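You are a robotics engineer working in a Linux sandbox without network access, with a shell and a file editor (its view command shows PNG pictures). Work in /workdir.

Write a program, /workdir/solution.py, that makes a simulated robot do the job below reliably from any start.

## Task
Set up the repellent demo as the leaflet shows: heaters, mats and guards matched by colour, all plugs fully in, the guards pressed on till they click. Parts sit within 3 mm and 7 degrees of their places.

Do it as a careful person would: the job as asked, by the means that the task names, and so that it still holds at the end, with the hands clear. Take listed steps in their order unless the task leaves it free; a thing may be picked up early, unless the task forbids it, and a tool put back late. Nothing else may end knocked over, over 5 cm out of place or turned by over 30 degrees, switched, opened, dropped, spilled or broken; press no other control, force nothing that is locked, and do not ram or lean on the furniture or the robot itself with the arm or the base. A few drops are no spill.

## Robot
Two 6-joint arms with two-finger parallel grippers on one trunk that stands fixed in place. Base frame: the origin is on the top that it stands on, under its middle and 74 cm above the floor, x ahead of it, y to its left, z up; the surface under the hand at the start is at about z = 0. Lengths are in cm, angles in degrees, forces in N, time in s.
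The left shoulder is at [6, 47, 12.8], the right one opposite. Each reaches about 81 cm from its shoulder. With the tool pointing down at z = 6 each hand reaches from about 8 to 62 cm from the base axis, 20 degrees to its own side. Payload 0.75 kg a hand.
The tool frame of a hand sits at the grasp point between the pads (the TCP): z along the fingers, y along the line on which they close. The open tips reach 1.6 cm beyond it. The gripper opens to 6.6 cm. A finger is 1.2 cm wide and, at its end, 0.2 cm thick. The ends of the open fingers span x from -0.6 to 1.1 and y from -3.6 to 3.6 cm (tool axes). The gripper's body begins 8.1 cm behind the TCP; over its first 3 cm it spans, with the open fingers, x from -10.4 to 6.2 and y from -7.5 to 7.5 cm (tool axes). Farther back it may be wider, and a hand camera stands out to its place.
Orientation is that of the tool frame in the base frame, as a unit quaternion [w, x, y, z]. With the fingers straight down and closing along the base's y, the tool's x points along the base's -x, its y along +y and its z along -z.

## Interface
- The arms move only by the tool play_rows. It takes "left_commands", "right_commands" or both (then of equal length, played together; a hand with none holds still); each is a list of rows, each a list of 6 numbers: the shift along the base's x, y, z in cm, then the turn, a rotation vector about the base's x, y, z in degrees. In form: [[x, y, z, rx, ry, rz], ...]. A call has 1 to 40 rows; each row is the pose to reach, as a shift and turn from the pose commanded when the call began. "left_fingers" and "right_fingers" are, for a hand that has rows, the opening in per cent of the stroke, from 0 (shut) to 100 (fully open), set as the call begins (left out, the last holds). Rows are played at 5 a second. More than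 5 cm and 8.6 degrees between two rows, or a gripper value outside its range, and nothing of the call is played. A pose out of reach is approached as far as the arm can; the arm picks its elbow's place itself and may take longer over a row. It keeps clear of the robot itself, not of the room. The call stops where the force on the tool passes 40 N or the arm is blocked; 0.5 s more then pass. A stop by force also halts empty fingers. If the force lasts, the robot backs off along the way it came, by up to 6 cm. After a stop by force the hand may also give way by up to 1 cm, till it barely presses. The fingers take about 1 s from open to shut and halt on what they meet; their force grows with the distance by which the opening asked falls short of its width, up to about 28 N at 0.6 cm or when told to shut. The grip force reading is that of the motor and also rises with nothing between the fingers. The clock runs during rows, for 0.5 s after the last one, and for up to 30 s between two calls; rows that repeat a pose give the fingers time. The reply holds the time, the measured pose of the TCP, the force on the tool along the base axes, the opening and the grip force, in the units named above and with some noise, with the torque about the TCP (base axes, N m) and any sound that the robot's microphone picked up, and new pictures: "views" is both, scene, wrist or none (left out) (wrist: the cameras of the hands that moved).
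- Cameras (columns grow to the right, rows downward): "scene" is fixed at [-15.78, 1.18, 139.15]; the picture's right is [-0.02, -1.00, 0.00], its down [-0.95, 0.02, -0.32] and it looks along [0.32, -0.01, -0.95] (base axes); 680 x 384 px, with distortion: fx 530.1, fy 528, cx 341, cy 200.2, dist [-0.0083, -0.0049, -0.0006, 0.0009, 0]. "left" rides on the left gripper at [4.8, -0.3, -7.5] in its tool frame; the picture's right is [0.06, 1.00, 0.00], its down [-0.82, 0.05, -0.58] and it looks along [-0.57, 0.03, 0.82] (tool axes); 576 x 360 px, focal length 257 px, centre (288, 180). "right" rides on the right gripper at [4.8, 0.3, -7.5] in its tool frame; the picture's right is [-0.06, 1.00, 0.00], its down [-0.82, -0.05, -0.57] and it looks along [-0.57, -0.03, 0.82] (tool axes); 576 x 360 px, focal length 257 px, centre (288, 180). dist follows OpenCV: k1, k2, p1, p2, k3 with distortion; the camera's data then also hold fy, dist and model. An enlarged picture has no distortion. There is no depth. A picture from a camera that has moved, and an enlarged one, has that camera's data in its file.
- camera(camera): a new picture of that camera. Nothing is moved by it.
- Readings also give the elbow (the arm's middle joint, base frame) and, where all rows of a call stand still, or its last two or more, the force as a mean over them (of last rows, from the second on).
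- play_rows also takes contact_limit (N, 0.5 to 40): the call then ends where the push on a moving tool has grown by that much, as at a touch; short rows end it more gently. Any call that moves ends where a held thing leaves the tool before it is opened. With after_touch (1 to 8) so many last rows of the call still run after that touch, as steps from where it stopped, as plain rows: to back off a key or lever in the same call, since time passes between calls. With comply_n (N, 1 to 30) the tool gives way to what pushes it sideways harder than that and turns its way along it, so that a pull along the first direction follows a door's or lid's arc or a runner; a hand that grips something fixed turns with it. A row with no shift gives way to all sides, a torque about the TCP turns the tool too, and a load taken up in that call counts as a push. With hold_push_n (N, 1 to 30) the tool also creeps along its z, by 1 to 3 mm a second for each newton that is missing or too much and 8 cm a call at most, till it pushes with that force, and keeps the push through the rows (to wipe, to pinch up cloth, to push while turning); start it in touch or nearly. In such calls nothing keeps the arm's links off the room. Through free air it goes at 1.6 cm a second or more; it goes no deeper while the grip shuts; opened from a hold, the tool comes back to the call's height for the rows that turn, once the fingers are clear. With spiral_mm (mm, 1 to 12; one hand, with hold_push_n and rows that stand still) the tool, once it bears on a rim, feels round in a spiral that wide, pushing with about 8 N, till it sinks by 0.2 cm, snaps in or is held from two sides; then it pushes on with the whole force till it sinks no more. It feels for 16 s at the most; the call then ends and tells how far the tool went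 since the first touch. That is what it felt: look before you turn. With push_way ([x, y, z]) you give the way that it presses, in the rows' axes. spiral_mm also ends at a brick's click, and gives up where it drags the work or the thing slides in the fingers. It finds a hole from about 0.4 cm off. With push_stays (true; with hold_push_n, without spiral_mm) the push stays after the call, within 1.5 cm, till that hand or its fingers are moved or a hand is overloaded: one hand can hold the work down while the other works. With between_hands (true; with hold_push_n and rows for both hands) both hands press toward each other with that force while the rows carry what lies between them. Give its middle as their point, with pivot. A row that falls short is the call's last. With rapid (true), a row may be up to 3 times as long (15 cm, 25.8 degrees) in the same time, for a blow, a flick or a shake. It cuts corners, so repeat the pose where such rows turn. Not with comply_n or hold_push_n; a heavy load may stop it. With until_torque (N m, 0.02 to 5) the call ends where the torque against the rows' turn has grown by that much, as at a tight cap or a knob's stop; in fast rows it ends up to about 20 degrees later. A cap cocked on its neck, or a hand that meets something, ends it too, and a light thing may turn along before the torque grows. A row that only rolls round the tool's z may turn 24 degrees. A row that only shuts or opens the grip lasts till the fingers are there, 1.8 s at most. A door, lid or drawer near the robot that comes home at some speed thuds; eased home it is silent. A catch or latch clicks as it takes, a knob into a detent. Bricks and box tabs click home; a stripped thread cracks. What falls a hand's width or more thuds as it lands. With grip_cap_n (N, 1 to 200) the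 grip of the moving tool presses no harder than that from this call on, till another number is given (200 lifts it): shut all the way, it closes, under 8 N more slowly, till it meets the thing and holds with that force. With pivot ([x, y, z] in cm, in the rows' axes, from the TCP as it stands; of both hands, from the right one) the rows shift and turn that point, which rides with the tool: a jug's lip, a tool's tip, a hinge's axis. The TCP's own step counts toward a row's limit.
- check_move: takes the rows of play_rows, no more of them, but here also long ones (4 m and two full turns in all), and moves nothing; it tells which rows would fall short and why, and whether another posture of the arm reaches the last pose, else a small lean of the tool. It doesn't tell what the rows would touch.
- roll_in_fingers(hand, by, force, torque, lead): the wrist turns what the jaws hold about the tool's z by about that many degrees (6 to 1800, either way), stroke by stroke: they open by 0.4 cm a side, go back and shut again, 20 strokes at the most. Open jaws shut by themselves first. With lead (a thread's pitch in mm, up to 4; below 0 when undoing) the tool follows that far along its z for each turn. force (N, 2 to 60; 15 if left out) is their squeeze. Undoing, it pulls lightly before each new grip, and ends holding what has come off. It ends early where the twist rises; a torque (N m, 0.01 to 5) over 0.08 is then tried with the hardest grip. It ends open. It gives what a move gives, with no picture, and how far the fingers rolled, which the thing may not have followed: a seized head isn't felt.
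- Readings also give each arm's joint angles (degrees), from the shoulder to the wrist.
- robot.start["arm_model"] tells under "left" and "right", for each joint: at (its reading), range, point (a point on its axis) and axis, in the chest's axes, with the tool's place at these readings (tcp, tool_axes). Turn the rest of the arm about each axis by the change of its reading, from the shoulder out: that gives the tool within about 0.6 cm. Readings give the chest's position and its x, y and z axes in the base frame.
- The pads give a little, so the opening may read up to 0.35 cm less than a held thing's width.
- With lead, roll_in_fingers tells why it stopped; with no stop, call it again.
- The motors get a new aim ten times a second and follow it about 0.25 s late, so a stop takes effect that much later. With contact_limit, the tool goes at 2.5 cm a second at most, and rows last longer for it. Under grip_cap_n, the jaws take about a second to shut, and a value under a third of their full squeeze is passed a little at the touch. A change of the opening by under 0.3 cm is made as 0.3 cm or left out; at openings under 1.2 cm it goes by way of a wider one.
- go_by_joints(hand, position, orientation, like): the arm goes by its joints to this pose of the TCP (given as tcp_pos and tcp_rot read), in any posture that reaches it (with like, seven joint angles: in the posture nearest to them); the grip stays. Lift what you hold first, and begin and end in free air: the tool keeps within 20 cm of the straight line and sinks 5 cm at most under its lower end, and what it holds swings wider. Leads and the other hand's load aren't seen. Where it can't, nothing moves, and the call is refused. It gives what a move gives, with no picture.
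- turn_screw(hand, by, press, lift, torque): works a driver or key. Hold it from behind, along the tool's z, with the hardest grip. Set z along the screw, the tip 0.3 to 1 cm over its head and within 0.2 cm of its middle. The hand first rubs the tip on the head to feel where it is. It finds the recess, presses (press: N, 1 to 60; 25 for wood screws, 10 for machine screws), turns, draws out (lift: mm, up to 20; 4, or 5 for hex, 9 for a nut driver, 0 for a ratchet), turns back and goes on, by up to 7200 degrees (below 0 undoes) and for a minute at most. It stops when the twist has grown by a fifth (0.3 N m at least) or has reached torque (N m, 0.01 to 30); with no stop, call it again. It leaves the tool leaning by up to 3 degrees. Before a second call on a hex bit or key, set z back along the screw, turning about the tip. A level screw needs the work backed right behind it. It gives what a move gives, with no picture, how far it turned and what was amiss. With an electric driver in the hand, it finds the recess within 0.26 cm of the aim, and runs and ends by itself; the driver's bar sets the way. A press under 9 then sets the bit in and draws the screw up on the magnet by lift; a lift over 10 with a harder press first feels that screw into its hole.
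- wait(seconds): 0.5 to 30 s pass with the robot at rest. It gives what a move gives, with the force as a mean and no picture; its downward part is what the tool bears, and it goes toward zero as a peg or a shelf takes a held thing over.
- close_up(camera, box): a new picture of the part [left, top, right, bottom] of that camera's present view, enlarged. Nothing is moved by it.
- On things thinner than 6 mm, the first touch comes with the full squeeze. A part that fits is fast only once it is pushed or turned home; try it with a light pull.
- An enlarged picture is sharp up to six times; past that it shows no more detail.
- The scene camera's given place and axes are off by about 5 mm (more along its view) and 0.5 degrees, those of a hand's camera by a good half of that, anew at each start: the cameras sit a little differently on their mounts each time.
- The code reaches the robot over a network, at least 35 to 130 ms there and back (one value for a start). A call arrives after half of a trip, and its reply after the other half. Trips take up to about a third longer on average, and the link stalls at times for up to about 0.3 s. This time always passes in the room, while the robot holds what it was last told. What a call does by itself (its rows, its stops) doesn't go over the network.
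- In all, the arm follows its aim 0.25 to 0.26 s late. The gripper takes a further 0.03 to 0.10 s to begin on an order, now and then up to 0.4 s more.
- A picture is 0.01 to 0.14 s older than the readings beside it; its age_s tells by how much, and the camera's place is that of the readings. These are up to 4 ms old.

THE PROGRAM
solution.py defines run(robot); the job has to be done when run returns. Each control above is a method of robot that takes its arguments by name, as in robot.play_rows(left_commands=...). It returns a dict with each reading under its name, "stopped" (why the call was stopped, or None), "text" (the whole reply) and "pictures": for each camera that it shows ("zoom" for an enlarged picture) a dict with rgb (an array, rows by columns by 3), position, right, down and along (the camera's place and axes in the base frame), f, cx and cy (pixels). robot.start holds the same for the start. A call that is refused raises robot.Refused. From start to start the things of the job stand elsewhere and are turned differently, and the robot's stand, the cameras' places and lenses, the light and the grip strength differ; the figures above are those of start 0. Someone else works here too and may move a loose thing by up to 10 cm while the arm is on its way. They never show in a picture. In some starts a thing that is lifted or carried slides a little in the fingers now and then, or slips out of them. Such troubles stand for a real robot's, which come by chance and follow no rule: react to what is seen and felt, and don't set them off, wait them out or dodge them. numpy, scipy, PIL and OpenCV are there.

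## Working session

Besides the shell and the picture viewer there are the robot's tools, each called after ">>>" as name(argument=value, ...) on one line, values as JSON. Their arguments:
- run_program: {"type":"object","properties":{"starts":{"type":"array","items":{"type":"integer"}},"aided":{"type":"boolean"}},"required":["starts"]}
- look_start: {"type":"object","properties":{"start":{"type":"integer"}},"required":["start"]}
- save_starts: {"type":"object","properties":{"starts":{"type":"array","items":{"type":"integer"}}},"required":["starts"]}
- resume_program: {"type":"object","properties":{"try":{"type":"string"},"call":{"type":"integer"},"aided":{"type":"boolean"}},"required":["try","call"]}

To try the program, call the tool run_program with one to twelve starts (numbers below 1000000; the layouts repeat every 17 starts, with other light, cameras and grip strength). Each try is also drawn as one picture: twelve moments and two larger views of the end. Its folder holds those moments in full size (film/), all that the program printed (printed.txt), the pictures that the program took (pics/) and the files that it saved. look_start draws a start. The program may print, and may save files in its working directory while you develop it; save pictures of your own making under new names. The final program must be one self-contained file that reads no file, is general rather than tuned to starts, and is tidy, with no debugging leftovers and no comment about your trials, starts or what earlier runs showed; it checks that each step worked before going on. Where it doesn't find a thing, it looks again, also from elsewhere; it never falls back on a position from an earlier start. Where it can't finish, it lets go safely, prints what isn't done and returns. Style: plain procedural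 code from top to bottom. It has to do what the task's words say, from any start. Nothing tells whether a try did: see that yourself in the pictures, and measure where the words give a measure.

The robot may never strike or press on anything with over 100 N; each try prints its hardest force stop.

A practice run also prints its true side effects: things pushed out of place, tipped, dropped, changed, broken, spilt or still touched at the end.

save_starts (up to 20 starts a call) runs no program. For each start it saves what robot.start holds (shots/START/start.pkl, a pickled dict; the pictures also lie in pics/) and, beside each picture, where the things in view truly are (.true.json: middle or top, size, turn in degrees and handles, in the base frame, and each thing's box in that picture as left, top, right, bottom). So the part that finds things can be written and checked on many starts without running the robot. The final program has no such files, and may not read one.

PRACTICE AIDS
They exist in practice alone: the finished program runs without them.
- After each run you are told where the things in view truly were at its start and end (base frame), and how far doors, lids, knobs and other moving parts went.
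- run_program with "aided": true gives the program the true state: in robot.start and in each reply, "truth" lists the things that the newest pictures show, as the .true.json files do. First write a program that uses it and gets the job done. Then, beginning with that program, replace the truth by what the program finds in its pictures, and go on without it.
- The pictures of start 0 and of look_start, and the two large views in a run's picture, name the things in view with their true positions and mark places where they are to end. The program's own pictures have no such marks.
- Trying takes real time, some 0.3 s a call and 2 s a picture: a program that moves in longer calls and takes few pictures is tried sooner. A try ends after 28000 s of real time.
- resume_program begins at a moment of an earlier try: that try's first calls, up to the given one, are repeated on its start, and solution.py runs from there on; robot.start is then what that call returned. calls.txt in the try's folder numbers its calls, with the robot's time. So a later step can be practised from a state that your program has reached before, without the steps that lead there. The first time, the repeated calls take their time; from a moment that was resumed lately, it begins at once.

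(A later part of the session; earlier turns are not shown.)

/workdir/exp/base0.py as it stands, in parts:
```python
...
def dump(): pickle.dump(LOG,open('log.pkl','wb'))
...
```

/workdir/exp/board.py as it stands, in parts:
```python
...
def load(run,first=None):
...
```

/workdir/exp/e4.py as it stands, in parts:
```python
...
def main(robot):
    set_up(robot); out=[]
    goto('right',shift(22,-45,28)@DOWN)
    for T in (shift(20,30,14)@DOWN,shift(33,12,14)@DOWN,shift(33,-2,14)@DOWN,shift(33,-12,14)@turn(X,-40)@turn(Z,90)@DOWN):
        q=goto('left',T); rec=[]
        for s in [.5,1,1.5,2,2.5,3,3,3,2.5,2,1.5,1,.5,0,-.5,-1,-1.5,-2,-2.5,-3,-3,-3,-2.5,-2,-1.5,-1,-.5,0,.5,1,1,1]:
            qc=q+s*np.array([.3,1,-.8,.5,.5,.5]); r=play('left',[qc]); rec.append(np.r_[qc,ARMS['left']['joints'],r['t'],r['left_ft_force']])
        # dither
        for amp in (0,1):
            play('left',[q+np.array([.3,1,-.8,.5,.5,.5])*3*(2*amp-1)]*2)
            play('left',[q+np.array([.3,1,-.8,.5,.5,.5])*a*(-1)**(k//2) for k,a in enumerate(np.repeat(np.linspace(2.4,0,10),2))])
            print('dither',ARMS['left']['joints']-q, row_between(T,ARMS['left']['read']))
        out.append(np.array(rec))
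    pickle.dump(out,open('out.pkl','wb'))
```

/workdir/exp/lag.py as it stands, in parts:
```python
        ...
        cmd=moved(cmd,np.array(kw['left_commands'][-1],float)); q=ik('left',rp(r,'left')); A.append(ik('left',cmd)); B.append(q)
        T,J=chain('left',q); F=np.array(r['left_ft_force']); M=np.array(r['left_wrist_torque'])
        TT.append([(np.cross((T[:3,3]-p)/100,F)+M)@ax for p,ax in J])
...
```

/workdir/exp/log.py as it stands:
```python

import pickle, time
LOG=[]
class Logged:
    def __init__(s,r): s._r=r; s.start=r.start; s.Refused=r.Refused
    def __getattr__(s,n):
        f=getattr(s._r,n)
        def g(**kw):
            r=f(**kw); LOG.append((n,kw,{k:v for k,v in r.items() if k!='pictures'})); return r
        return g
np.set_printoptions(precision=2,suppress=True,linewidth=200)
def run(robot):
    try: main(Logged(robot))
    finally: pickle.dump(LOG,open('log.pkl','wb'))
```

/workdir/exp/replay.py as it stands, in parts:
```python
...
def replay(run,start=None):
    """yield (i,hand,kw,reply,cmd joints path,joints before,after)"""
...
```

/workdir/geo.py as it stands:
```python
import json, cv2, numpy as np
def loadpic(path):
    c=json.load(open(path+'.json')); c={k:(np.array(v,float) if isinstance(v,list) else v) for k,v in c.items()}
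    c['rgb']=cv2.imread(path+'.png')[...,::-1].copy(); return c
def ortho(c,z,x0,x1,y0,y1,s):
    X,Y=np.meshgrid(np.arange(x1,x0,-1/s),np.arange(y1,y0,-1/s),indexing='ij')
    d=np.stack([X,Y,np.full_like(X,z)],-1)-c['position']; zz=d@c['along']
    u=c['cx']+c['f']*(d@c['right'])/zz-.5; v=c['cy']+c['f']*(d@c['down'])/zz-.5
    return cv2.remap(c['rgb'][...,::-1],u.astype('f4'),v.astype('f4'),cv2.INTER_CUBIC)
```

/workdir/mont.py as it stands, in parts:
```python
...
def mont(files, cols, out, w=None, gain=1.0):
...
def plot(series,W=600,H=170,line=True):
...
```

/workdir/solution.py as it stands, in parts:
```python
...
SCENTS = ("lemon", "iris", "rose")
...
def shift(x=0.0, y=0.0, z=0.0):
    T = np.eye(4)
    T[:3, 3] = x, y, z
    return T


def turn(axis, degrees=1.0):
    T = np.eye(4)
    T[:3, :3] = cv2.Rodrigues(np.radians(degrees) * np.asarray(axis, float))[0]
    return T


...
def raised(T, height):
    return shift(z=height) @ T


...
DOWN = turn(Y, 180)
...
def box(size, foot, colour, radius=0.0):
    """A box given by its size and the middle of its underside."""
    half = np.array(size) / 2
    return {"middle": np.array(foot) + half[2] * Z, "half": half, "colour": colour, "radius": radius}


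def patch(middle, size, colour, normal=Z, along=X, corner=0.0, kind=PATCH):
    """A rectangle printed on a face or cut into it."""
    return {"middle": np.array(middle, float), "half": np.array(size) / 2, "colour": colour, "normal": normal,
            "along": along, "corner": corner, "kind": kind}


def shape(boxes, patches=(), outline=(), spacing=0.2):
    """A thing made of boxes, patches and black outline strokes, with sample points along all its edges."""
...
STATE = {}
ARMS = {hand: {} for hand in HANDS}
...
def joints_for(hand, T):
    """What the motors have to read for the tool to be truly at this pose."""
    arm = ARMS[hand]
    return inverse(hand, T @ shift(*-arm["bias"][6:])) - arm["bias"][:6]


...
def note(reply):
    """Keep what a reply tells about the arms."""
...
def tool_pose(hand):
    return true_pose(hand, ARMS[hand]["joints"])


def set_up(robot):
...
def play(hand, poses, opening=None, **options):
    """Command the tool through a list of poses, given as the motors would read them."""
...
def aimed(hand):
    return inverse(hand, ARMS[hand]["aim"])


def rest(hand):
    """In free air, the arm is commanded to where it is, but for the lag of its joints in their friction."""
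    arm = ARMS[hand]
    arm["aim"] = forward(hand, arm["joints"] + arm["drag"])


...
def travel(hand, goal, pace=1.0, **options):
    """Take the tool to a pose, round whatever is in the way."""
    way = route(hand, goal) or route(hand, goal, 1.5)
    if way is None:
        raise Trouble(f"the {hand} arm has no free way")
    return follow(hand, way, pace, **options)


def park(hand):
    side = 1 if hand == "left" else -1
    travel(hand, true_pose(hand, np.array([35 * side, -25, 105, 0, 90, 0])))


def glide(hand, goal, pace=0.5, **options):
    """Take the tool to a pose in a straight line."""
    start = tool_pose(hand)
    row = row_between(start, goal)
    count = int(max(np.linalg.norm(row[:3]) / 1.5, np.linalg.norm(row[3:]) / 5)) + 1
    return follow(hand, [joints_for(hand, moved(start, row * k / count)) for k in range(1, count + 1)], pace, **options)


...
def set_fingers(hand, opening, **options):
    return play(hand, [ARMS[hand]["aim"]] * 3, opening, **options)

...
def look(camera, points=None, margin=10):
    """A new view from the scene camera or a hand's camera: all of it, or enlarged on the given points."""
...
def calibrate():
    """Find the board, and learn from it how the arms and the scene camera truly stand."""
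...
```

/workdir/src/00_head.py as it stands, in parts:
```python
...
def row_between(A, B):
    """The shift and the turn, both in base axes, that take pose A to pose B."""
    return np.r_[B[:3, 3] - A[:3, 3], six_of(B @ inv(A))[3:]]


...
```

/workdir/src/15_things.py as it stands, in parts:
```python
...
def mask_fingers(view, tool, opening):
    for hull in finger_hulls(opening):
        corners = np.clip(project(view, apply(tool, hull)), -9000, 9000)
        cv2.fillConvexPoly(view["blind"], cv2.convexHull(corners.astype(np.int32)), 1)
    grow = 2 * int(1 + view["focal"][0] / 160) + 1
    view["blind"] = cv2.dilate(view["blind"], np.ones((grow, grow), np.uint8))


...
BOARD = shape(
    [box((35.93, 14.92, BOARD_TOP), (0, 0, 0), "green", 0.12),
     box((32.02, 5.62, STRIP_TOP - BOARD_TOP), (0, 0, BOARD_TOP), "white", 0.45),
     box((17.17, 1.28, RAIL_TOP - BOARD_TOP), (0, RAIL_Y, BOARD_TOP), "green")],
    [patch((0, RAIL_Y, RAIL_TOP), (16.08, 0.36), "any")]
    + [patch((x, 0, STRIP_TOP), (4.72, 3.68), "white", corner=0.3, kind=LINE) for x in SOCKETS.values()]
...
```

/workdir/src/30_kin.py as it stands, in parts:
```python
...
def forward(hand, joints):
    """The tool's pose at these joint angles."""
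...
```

View /workdir/tmp/a.png

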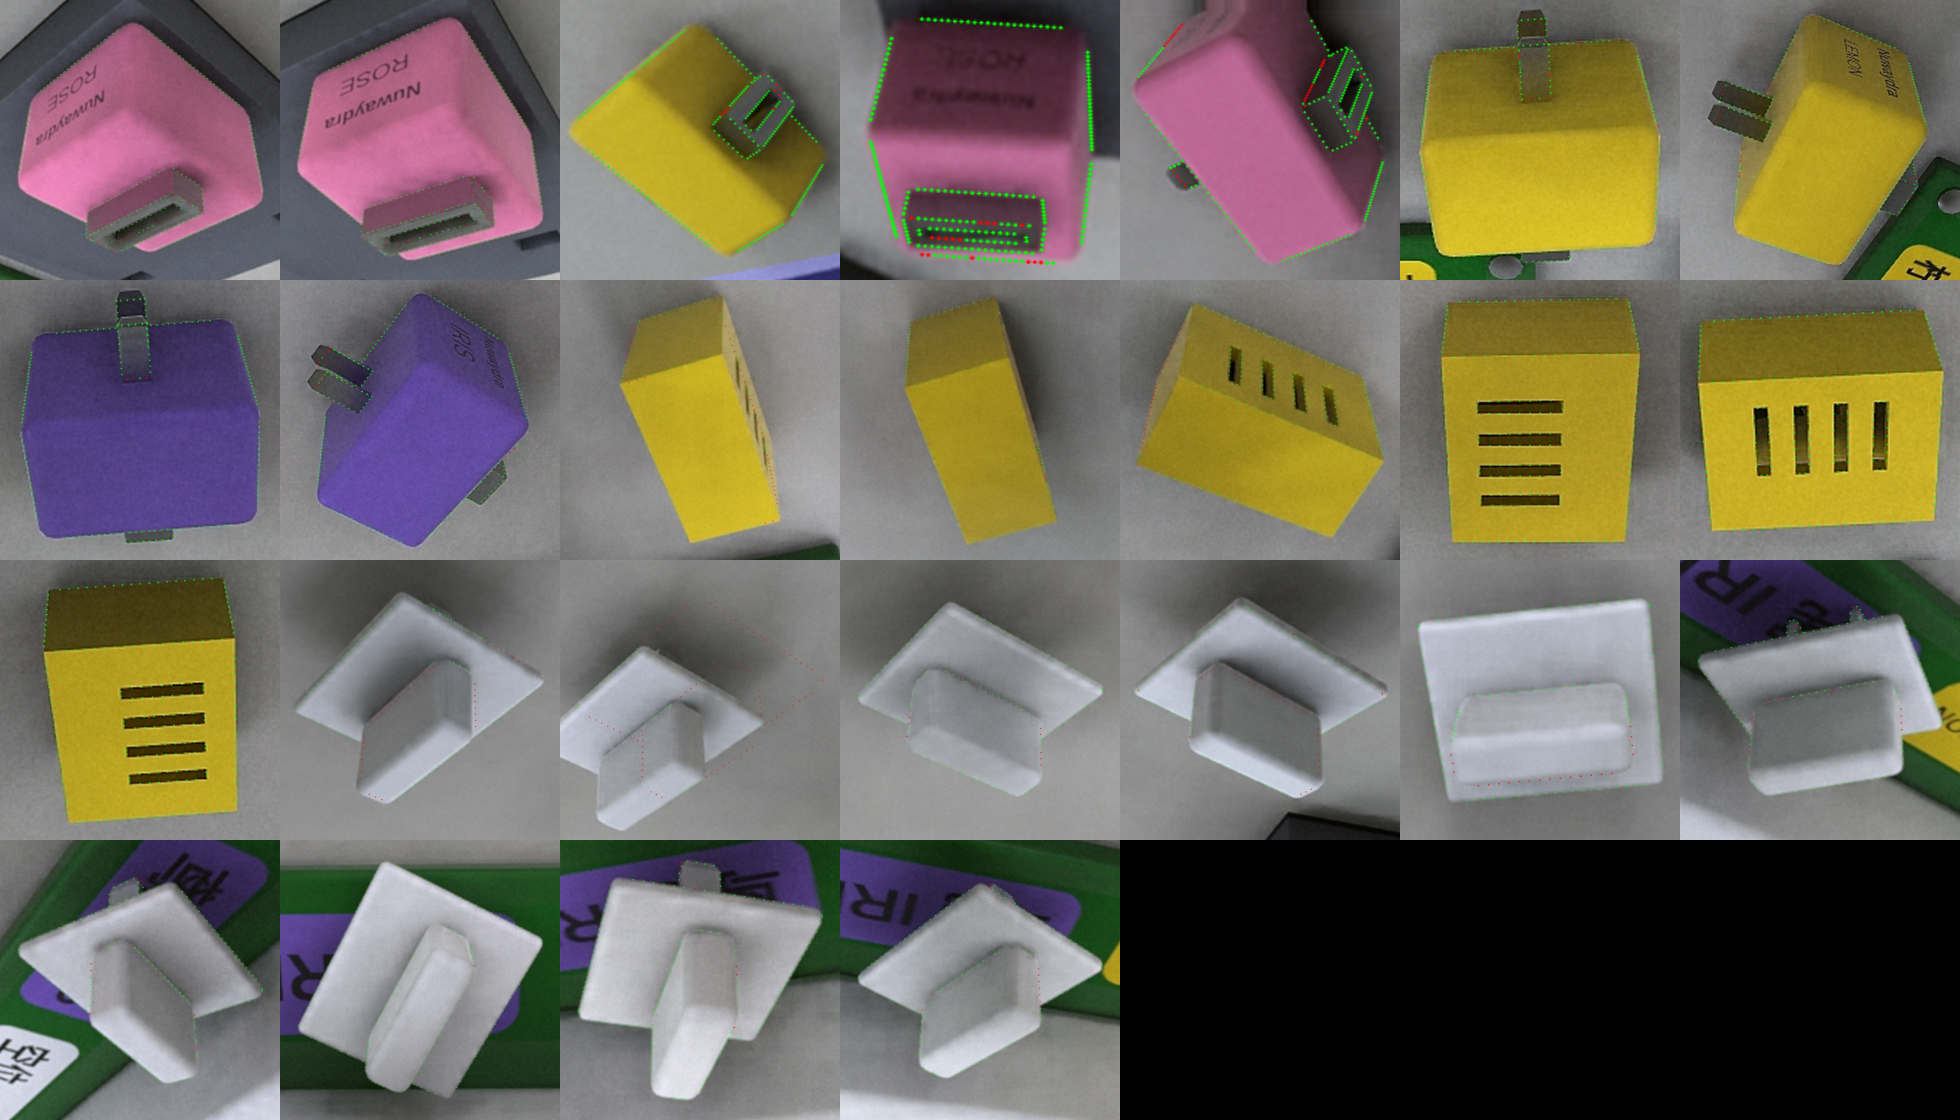

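```bash
cd /workdir
cat > tmp/t.py <<'E'
from exp.replay import *
from mont import plot
O=replay('runs/009_start5',pickle.load(open('shots/5/start.pkl','rb')))
def jac(h,q):
    T=forward(h,q); return np.column_stack([row_between(T,forward(h,q+.01*e))/.01*np.r_[[.01*57.3]*3,[1]*3] for e in np.eye(6)])
lag=[];tau=[]
for o in O[2:]:
    r=o['r']; lag.append(o['path'][-1]-o['q1']); tau.append(-jac('left',o['q1']).T@np.r_[r['left_ft_force'],r['left_wrist_torque']])
lag=np.array(lag);tau=np.array(tau); ims=[]; n=len(lag)//2
for j in range(6):
    ims.append(plot([(lag[:n,j],tau[:n,j]),(lag[n+1:,j],tau[n+1:,j])],W=400,H=250,line=False))
    print(j,[np.polyfit(lag[s,j],tau[s,j],1)*[57.3,1] for s in (slice(15,n),slice(n+15,None))])
mont(ims,3,'tmp/a.png')
E
./py tmp/t.py
```

```text
0 [array([47.27,  0.46]), array([6.27, 0.  ])]
1 [array([52.43,  0.46]), array([22.93, -0.06])]
2 [array([119.3 ,  -0.57]), array([195.63,   0.46])]
3 [array([20.57, -0.4 ]), array([11.17,  0.05])]
4 [array([23.57,  0.32]), array([63.85, -0.18])]
5 [array([1.13, 0.01]), array([0.69, 0.  ])]
```

View /workdir/tmp/a.png

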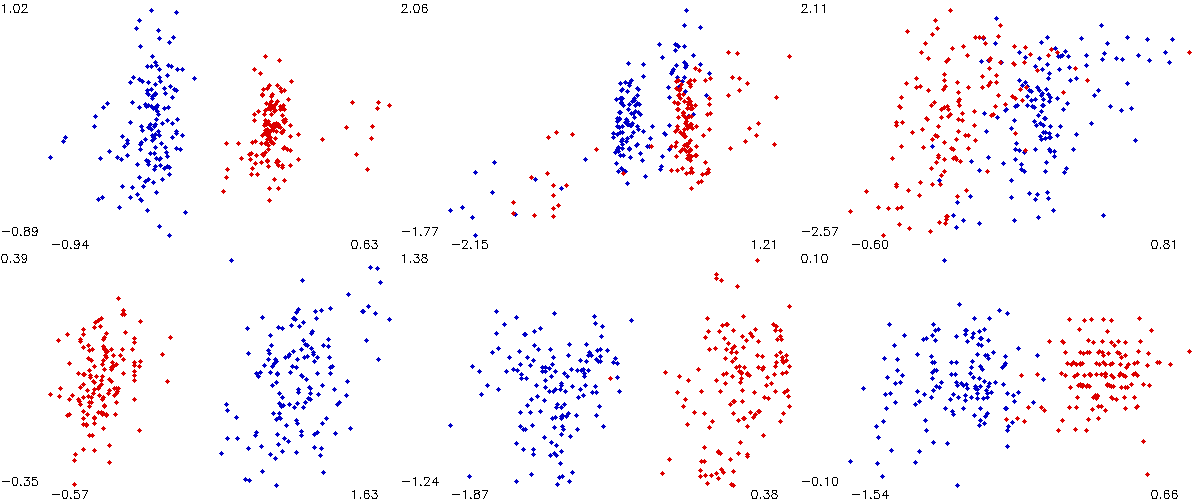

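```bash
cd /workdir && cat > exp/e9.py <<'E'
def main(robot):
    set_up(robot); park('right'); arm=ARMS['left']; out=[]
    set_fingers('left',0); set_fingers('left',0)
    for k,R in enumerate((DOWN,turn(X,40)@turn(Z,90)@DOWN,turn(Y,-40)@DOWN)):
        T=shift(32,7.5 if k else 14,4.2)@R@shift(-.3,0,-1.6); print(joints_for('left',T))
        travel('left',raised(T,6)); glide('left',raised(T,1.5)); A=arm['aim']; rec=[]
        for d in np.arange(.5,12,.5):
            r=play('left',[raised(A,-d)]*3); rec.append(np.r_[aimed('left'),arm['joints'],r['left_ft_force'],r['left_wrist_torque']])
            if int(d*2)%2==0: print(d,row_between(T@shift(.3,0,1.6),arm['read']@shift(.3,0,1.6)),arm['force'])
            if r['stopped'] or np.linalg.norm(arm['force'])>30: break
        out.append(np.array(rec))
        play('left',[raised(A,-d*s) for s in (.7,.4,0,0)]); glide('left',raised(T,3)); glide('left',raised(T,.8))
        for F in (8,20,30):
            r=play('left',[arm['aim']]*12,hold_push_n=F,push_way=[0,0,-1]); print('push',F,row_between(T@shift(.3,0,1.6),arm['read']@shift(.3,0,1.6)),arm['force'],r['text'].split('\n')[-1][:200])
        for j in range(2):
            note(robot.wait(seconds=1)); print('after',row_between(T@shift(.3,0,1.6),arm['read']@shift(.3,0,1.6)),arm['force'])
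        for j in range(3):
            play('left',[raised(arm['aim'],2)]*2); print('up',row_between(arm['aim'],arm['read']),arm['force'])
        rest('left')
    pickle.dump(out,open('out.pkl','wb'))
E
cat src/*.py exp/e9.py exp/log.py > solution.py
```

```text
(no output)
```

>>> run_program(starts=[5])

```text
start 5: the program crashed; ended at 42 s after 23 calls; force stops 0; side effects: none; picture: runs/012_start5/film.png
truly, at the start (base frame, cm): lemon repellent mat middle [40.3, -40.3, 3.3], turned -85.0 degrees; iris repellent mat middle [39.3, -29.4, 3.3], turned -85.0 degrees; rose repellent mat middle [39.8, -34.9, 3.3], turned -85.0 degrees; scent card middle [46.1, -34.3, 6.7], turned -85.0 degrees; lemon heater middle [16.0, 23.2, 2.2], turned -91.0 degrees; lemon guard middle [10.2, -21.4, 0.9], turned -47.0 degrees; iris heater middle [44.8, 18.3, 2.2], turned -149.0 degrees; iris guard middle [19.6, -31.4, 0.9], turned -180.0 degrees; rose heater middle [27.5, 34.5, 3.7], turned -90.0 degrees; rose guard middle [19.4, -6.6, 0.9], turned -32.0 degrees; plug holder middle [32.0, 30.0, 1.2], turned -90.0 degrees; leaflet middle [65.2, 3.4, 13.3], turned -104.0 degrees; mat holder middle [42.6, -34.6, 1.3], turned -85.0 degrees
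truly, at the end (base frame, cm): lemon repellent mat middle [40.3, -40.3, 3.3], turned -85.0 degrees; iris repellent mat middle [39.3, -29.4, 3.3], turned -85.0 degrees; rose repellent mat middle [39.8, -34.9, 3.3], turned -85.0 degrees; scent card middle [46.1, -34.3, 6.7], turned -85.0 degrees; lemon heater middle [16.0, 23.2, 2.2], turned -91.0 degrees; lemon guard middle [10.2, -21.4, 0.9], turned -47.0 degrees; iris heater middle [44.8, 18.3, 2.2], turned -149.0 degrees; iris guard middle [19.6, -31.4, 0.9], turned -180.0 degrees; rose heater middle [27.5, 34.5, 3.7], turned -90.0 degrees; rose guard middle [19.4, -6.6, 0.9], turned -32.0 degrees; socket cover middle [47.0, 40.4, 1.8], turned -112.0 degrees; plug holder middle [32.0, 30.0, 1.2], turned -90.0 degrees; leaflet middle [65.2, 3.4, 13.3], turned -104.0 degrees; mat holder middle [42.6, -34.6, 1.3], turned -85.0 degrees
[-51.43  30.19  86.46   0.    63.35 -51.43]
1.0 [-0.23  0.06  0.57  0.34  0.23  0.11] [ 0.2 -0.6  3.4]
2.0 [-0.22  0.07 -0.03  0.34  0.11  0.11] [ 1.6  0.9 17.2]
3.0 [-0.22  0.07 -0.03 -0.23 -0.34  0.11] [-3.9  7.5 30.3]
push 8 [ 0.02  0.2  -0.   -0.92 -0.69  0.23] [ 0.8 -0.9  9.2] chest axes: [[1.0, 0.0, 0.0001], [0.0, 1.0, 0.0], [-0.0001, 0.0, 1.0]]
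push 20 [ 0.02  0.21 -0.01 -1.15 -0.92  0.23] [-3.8  2.9 23.9] chest axes: [[1.0, 0.0, 0.0002], [0.0, 1.0, 0.0001], [-0.0002, -0.0001, 1.0]]
push 30 [ 0.02  0.21 -0.02 -1.49 -1.15  0.23] [-6.4  7.  33. ] chest axes: [[1.0, 0.0, 0.0003], [0.0, 1.0, 0.0002], [-0.0003, -0.0002, 1.0]]
after [ 0.01  0.2  -0.01 -1.6  -1.03  0.11] [-6.   8.  32.3]
after [ 0.01  0.2  -0.02 -1.6  -1.15  0.11] [-6.4  8.4 31.6]
up [-0.2   0.22 -2.01  0.92  0.8  -0.  ] [-3.7  4.8 -0.5]
up [-0.26  0.25 -3.03  2.17  1.84 -0.  ] [-0.6  2.  -3.2]
up [-0.28  0.3  -3.48  2.63  2.3  -0.  ] [ 0.3 -0.4 -5. ]
[ -63.91   72.49   19.57   19.77  123.33 -148.27]
Traceback (most recent call last):
  File "solution.py", line 855, in run
    try: main(Logged(robot))
         ~~~~^^^^^^^^^^^^^^^
  File "solution.py", line 828, in main
    travel('left',raised(T,6)); glide('left',raised(T,1.5)); A=arm['aim']; rec=[]
    ~~~~~~^^^^^^^^^^^^^^^^^^^^
  File "solution.py", line 637, in travel
    return follow(hand, way, pace, **options)
  File "solution.py", line 626, in follow
    raise Trouble(f"the {hand} arm was stopped: {reply['stopped']}")
<run_path>.Trouble: the left arm was stopped: out of reach
```

```bash
cd /workdir && R=$(ls -d runs/*_start5 | tail -1); head -c 1500 $R/printed.txt; cat > tmp/t.py <<'E'
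from dev import *
class R: start=pickle.load(open('shots/5/start.pkl','rb'))
set_up(R)
from mont import plot
def jac(h,q):
    T=forward(h,q); return np.column_stack([row_between(T,forward(h,q+.01*e))/.01*np.r_[[.01*57.3]*3,[1]*3] for e in np.eye(6)])
O=pickle.load(open(sorted(glob.glob('runs/*_start5/out.pkl'))[-1],'rb')); ims=[]
D=[(a[:,:6]-a[:,6:12],np.array([-jac('left',x[6:12]).T@x[12:] for x in a])) for a in O]
for j in range(6):
    ims.append(plot([(l[:,j],t[:,j]) for l,t in D],W=400,H=250)); print(j,[np.polyfit(l[:,j],t[:,j],1)[0].round(3)*57.3 for l,t in D])
mont(ims,3,'tmp/a.png')
E
./py tmp/t.py
```

```text
[-51.43  30.19  86.46   0.    63.35 -51.43]
1.0 [-0.23  0.06  0.57  0.34  0.23  0.11] [ 0.2 -0.6  3.4]
2.0 [-0.22  0.07 -0.03  0.34  0.11  0.11] [ 1.6  0.9 17.2]
3.0 [-0.22  0.07 -0.03 -0.23 -0.34  0.11] [-3.9  7.5 30.3]
push 8 [ 0.02  0.2  -0.   -0.92 -0.69  0.23] [ 0.8 -0.9  9.2] chest axes: [[1.0, 0.0, 0.0001], [0.0, 1.0, 0.0], [-0.0001, 0.0, 1.0]]
push 20 [ 0.02  0.21 -0.01 -1.15 -0.92  0.23] [-3.8  2.9 23.9] chest axes: [[1.0, 0.0, 0.0002], [0.0, 1.0, 0.0001], [-0.0002, -0.0001, 1.0]]
push 30 [ 0.02  0.21 -0.02 -1.49 -1.15  0.23] [-6.4  7.  33. ] chest axes: [[1.0, 0.0, 0.0003], [0.0, 1.0, 0.0002], [-0.0003, -0.0002, 1.0]]
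after [ 0.01  0.2  -0.01 -1.6  -1.03  0.11] [-6.   8.  32.3]
after [ 0.01  0.2  -0.02 -1.6  -1.15  0.11] [-6.4  8.4 31.6]
up [-0.2   0.22 -2.01  0.92  0.8  -0.  ] [-3.7  4.8 -0.5]
up [-0.26  0.25 -3.03  2.17  1.84 -0.  ] [-0.6  2.  -3.2]
up [-0.28  0.3  -3.48  2.63  2.3  -0.  ] [ 0.3 -0.4 -5. ]
[ -63.91   72.49   19.57   19.77  123.33 -148.27]
Traceback (most recent call last):
  File "solution.py", line 855, in run
    try: main(Logged(robot))
         ~~~~^^^^^^^^^^^^^^^
  File "solution.py", line 828, in main
    travel('left',raised(T,6)); glide('left',raised(T,1.5)); A=arm['aim']; rec=[]
    ~~~~~~^^^^^^^^^^^^^^^^^^^^
  File "solutionTraceback (most recent call last):
  File "/workdir/tmp/t.py", line 8, in <module>
    D=[(a[:,:6]-a[:,6:12],np.array([-jac('left',x[6:12]).T@x[12:] for x in a])) for a in O]
        ~^^^^^^
TypeError: tuple indices must be integers or slices, not tuple
```

```bash
cd /workdir && sed -i 's/turn(X,40)@turn(Z,90)/turn(X,-40)@turn(Z,-90)/; s/(DOWN,turn(X,-40)@turn(Z,-90)@DOWN,turn(Y,-40)@DOWN)/(DOWN,turn(X,-40)@turn(Z,-90)@DOWN,turn(Y,-40)@DOWN)/; s/for F in (8,20,30)/for F in (30,)/' exp/e9.py && cat src/*.py exp/e9.py exp/log.py > solution.py
```

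```text
(no output)
```

>>> run_program(starts=[5])

```text
start 5: the program ran to its end; ended at 83 s after 54 calls; force stops 2, the hardest at 45 N; side effects: none; picture: runs/013_start5/film.png
truly, at the start (base frame, cm): lemon repellent mat middle [40.3, -40.3, 3.3], turned -85.0 degrees; iris repellent mat middle [39.3, -29.4, 3.3], turned -85.0 degrees; rose repellent mat middle [39.8, -34.9, 3.3], turned -85.0 degrees; scent card middle [46.1, -34.3, 6.7], turned -85.0 degrees; lemon heater middle [16.0, 23.2, 2.2], turned -91.0 degrees; lemon guard middle [10.2, -21.4, 0.9], turned -47.0 degrees; iris heater middle [44.8, 18.3, 2.2], turned -149.0 degrees; iris guard middle [19.6, -31.4, 0.9], turned -180.0 degrees; rose heater middle [27.5, 34.5, 3.7], turned -90.0 degrees; rose guard middle [19.4, -6.6, 0.9], turned -32.0 degrees; plug holder middle [32.0, 30.0, 1.2], turned -90.0 degrees; leaflet middle [65.2, 3.4, 13.3], turned -104.0 degrees; mat holder middle [42.6, -34.6, 1.3], turned -85.0 degrees
truly, at the end (base frame, cm): lemon repellent mat middle [40.3, -40.3, 3.3], turned -85.0 degrees; iris repellent mat middle [39.3, -29.4, 3.3], turned -85.0 degrees; rose repellent mat middle [39.8, -34.9, 3.3], turned -85.0 degrees; scent card middle [46.1, -34.3, 6.7], turned -85.0 degrees; lemon heater middle [16.0, 23.2, 2.2], turned -91.0 degrees; lemon guard middle [10.2, -21.4, 0.9], turned -47.0 degrees; iris heater middle [44.8, 18.3, 2.2], turned -149.0 degrees; iris guard middle [19.6, -31.4, 0.9], turned -180.0 degrees; rose heater middle [27.5, 34.5, 3.7], turned -90.0 degrees; rose guard middle [19.4, -6.6, 0.9], turned -32.0 degrees; socket cover middle [47.0, 40.4, 1.8], turned -112.0 degrees; plug holder middle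 [32.0, 30.0, 1.2], turned -90.0 degrees; leaflet middle [65.2, 3.4, 13.3], turned -104.0 degrees; mat holder middle [42.6, -34.6, 1.3], turned -85.0 degrees
[-51.43  30.19  86.46   0.    63.35 -51.43]
1.0 [-0.29 -0.06  0.57  0.23 -0.23 -0.34] [ 0.3 -0.5  3.4]
2.0 [-0.33 -0.06 -0.01  0.23 -0.23 -0.34] [ 0.   0.6 16.1]
3.0 [-0.33 -0.07 -0.01 -0.34 -0.57 -0.34] [-4.9  8.1 30.8]
push 30 [-0.03  0.11 -0.03 -1.95 -1.26 -0.11] [-7.8  8.3 31.4] chest axes: [[1.0, 0.0, 0.0003], [0.0, 1.0, 0.0001], [-0.0003, -0.0001, 1.0]]
after [-0.03  0.11 -0.03 -1.95 -1.26 -0.11] [-6.7  8.3 30.4]
after [-0.03  0.11 -0.03 -1.95 -1.26 -0.11] [-6.7  8.6 30. ]
up [-0.23  0.28 -1.96  1.03  0.92 -0.  ] [-3.7  5.6 -0.7]
up [-0.24  0.26 -2.9   2.29  1.95 -0.01] [-1.5  1.9 -3.9]
up [-0.3   0.32 -3.35  2.64  2.29 -0.01] [ 0.5 -0.3 -4.5]
[-44.83  26.52 103.38 -56.91  32.97  89.78]
1.0 [-0.26 -0.04  0.37 -0.02 -0.08 -0.23] [ 1.1 -1.4  3.8]
2.0 [-0.28 -0.04  0.34 -0.79 -0.19 -0.28] [-3.4 10.9 18.7]
3.0 [-0.09 -0.25  0.35 -1.84 -0.88 -0.28] [-8.6 17.4 25.2]
push 30 [ 0.45 -0.13  0.37 -2.9  -1.45  0.53] [ 0.9 -1.2  0.3] stopped in row 9 (left hand): the force on the tool passed its limit at 42 N (the readings are from after the stop); the commanded pose is now the measured one
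after [ 0.43 -0.12  0.37 -2.87 -1.47  0.45] [ 0.8 -0.8  0.7]
after [ 0.43 -0.11  0.37 -2.87 -1.47  0.45] [ 0.8 -1.  -0.2]
up [-0.34  0.31 -1.22  1.2   1.09 -0.32] [-0.4  0.  -4.1]
up [-0.29  0.26 -1.26  1.16  1.05 -0.22] [-0.4 -1.2 -5.2]
up [-0.28  0.25 -1.24  1.16  1.05 -0.22] [ 0.6 -0.6 -5. ]
[ -72.6    33.57   91.78   50.06   53.13 -103.38]
1.0 [0.01 0.25 0.59 0.18 0.12 0.19] [-0.1 -0.8  2.9]
2.0 [ 0.04  0.18  0.42 -0.04 -0.6   0.11] [-8.6  5.3 18.6]
3.0 [ 0.04  0.18  0.43 -0.4  -1.33  0.1 ] [-15.2  12.5  30.1]
push 30 [ 0.07  0.09  0.43 -0.65 -2.09 -0.24] [0.6 3.  0.4] stopped in row 7 (left hand): the force on the tool passed its limit at 45 N (the readings are from after the stop); the commanded pose is now the measured one
after [ 0.08  0.09  0.44 -0.69 -2.09 -0.13] [-0.7  2.5 -0.1]
after [ 0.08  0.08  0.45 -0.69 -2.09 -0.13] [-0.8  1.8 -0.4]
up [-0.1   0.31 -1.22  1.69  0.36  0.4 ] [ 0.1  0.3 -4.7]
up [-0.09  0.24 -1.28  1.73  0.36  0.29] [ 0.4  0.3 -4.6]
up [-0.16  0.13 -1.26  1.58  0.36  0.36] [ 0.7  0.5 -4.1]
```

```bash
cd /workdir && ./py tmp/t.py
```

```text
0 [np.float64(155.856), np.float64(109.21379999999999), np.float64(292.8603)]
1 [np.float64(338.5284), np.float64(192.528), np.float64(294.522)]
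2 [np.float64(693.0435), np.float64(-81.7671), np.float64(-50.5959)]
3 [np.float64(-69.90599999999999), np.float64(14.6115), np.float64(49.736399999999996)]
4 [np.float64(100.3896), np.float64(108.18239999999999), np.float64(127.43520000000001)]
5 [np.float64(28.5354), np.float64(2.292), np.float64(18.3933)]
```

```bash
cd /workdir
cat > exp/log.py <<'E'

import pickle, time
LOG=[]; VIEWS=[]
class Logged:
    def __init__(s,r): s._r=r; s.start=r.start; s.Refused=r.Refused
    def __getattr__(s,n):
        f=getattr(s._r,n)
        def g(**kw):
            r=f(**kw); LOG.append((n,kw,{k:v for k,v in r.items() if k!='pictures'})); return r
        return g
_make_view=make_view
def make_view(picture,pose):
    v=_make_view(picture,pose); v['id']=len(VIEWS)
    VIEWS.append(dict(call=len(LOG),pic={**picture,'rgb':cv2.imencode('.png',picture['rgb'])[1]},pose=pose,things=dict(STATE['things']),arms={h:dict(a) for h,a in ARMS.items()}))
    for a in VIEWS[-1]['arms'].values(): a.pop('lens',None)
    return v
np.set_printoptions(precision=2,suppress=True,linewidth=200)
_run=globals().get('main') or run
def run(robot):
    try: _run(Logged(robot))
    finally: pickle.dump(LOG,open('log.pkl','wb')); pickle.dump(VIEWS,open('views.pkl','wb'))
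E
cat >> dev.py <<'E'
def views(run): return pickle.load(open(run+'/views.pkl','rb'))
def getview(d):
    v=make_view({**d['pic'],'rgb':cv2.imdecode(d['pic']['rgb'],1)},d['pose']); v['cam']='scene'
    for h,a in d['arms'].items():
        ARMS[h].update(a)
    for h,a in d['arms'].items():
        if np.linalg.norm(tool_pose(h)[:3,3]-d['pose'][:3,3])<11: mask_fingers(v,tool_pose(h),a['opening']); v['tool']=tool_pose(h); v['cam']=h
    STATE['things']=dict(d['things']); return v
E
python3 - <<'E'
s=open('/workdir/src/15_things.py').read()
s=s[:s.index('\nROOM = ')]
s+='''

def heater_shape(colour):
    blades = [box((0.15, 0.64, BLADE - 0.2), (x, 0, 0.2 - BLADE), "any") for x in (-0.635, 0.635)]
    return shape([box((4.4, 5.2, HEATER_TOP), (0, 0, 0), colour, 0.38), box((2.97, 1.18, 0.77), (0, 0, HEATER_TOP), "any")] + blades,
                 [patch((0, 0, HEATER_TOP + 0.77), (2.35, 0.4), "any")])


def guard_shape(colour):
    vents = [patch((x, 0.9 * s, 1.75), (0.21, 1.29), "any", s * Y) for s in (-1, 1) for x in (-0.9, -0.3, 0.3, 0.9)]
    return shape([box((3.6, 1.8, 2.9), (0, 0, 0), colour)], vents, spacing=0.15)


BLADE, HEATER_TOP, COLLAR_TOP = 1.6, 3.4, 4.2
MODELS = {
    "board": BOARD,
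    "cover": shape([box((3.6, 3.2, 0.3), (0, 0, 0), "white", 0.11), box((2.6, 0.8, 1.6), (0, 0, 0.3), "white", 0.18)]
                   + [box((0.15, 0.64, BLADE - 0.1), (x, 0, 0.1 - BLADE), "any") for x in (-0.635, 0.635)], spacing=0.15),
    **{scent + " heater": heater_shape(scent) for scent in SCENTS},
    **{scent + " mat": shape([box((2.2, 0.3, 3.5), (0, 0, 0), scent)], spacing=0.1) for scent in SCENTS},
    **{scent + " guard": guard_shape(scent) for scent in SCENTS},
    "card": shape([box((16, 0.3, 12.5), (0, 0, 0), "green")], spacing=0.3),
    "plug holder": shape([box((14, 15, 2.4), (0, 0, 0), "grey")], spacing=0.4),
    "mat holder": shape([box((18, 10, 2.6), (0, 0, 0), "grey")], spacing=0.4),
    "unseen": shape([box((70, 140, 11), (25, 0, 0), "any"), box((30, 80, 27), (67, 0, 0), "any")], spacing=50),
}
ROOM = shape([box((11, 11, 9), (0, 0, 0), "black", 3), box((4, 4, 60), (-1, 0, 0), "black", 2)]
             + [box(size, (6, y, 0), "black", radius) for y in (-47, 47) for size, radius in (((20.5, 20.5, 2.5), 1.2), ((14, 14, 17), 5))],
             spacing=50)
'''
open('/workdir/src/15_things.py','w').write(s)
E
cat > exp/e10.py <<'E'
def main(robot):
    set_up(robot); calibrate(); print(STATE['misses'].max())
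    for x,y in itertools.product((0,30),(-66,-23,20)):
        look('scene',[(x+a,y+b,0) for a in (0,32) for b in (0,46)],2)
E
cat src/*.py exp/e10.py exp/log.py > solution.py
```

```text
(no output)
```

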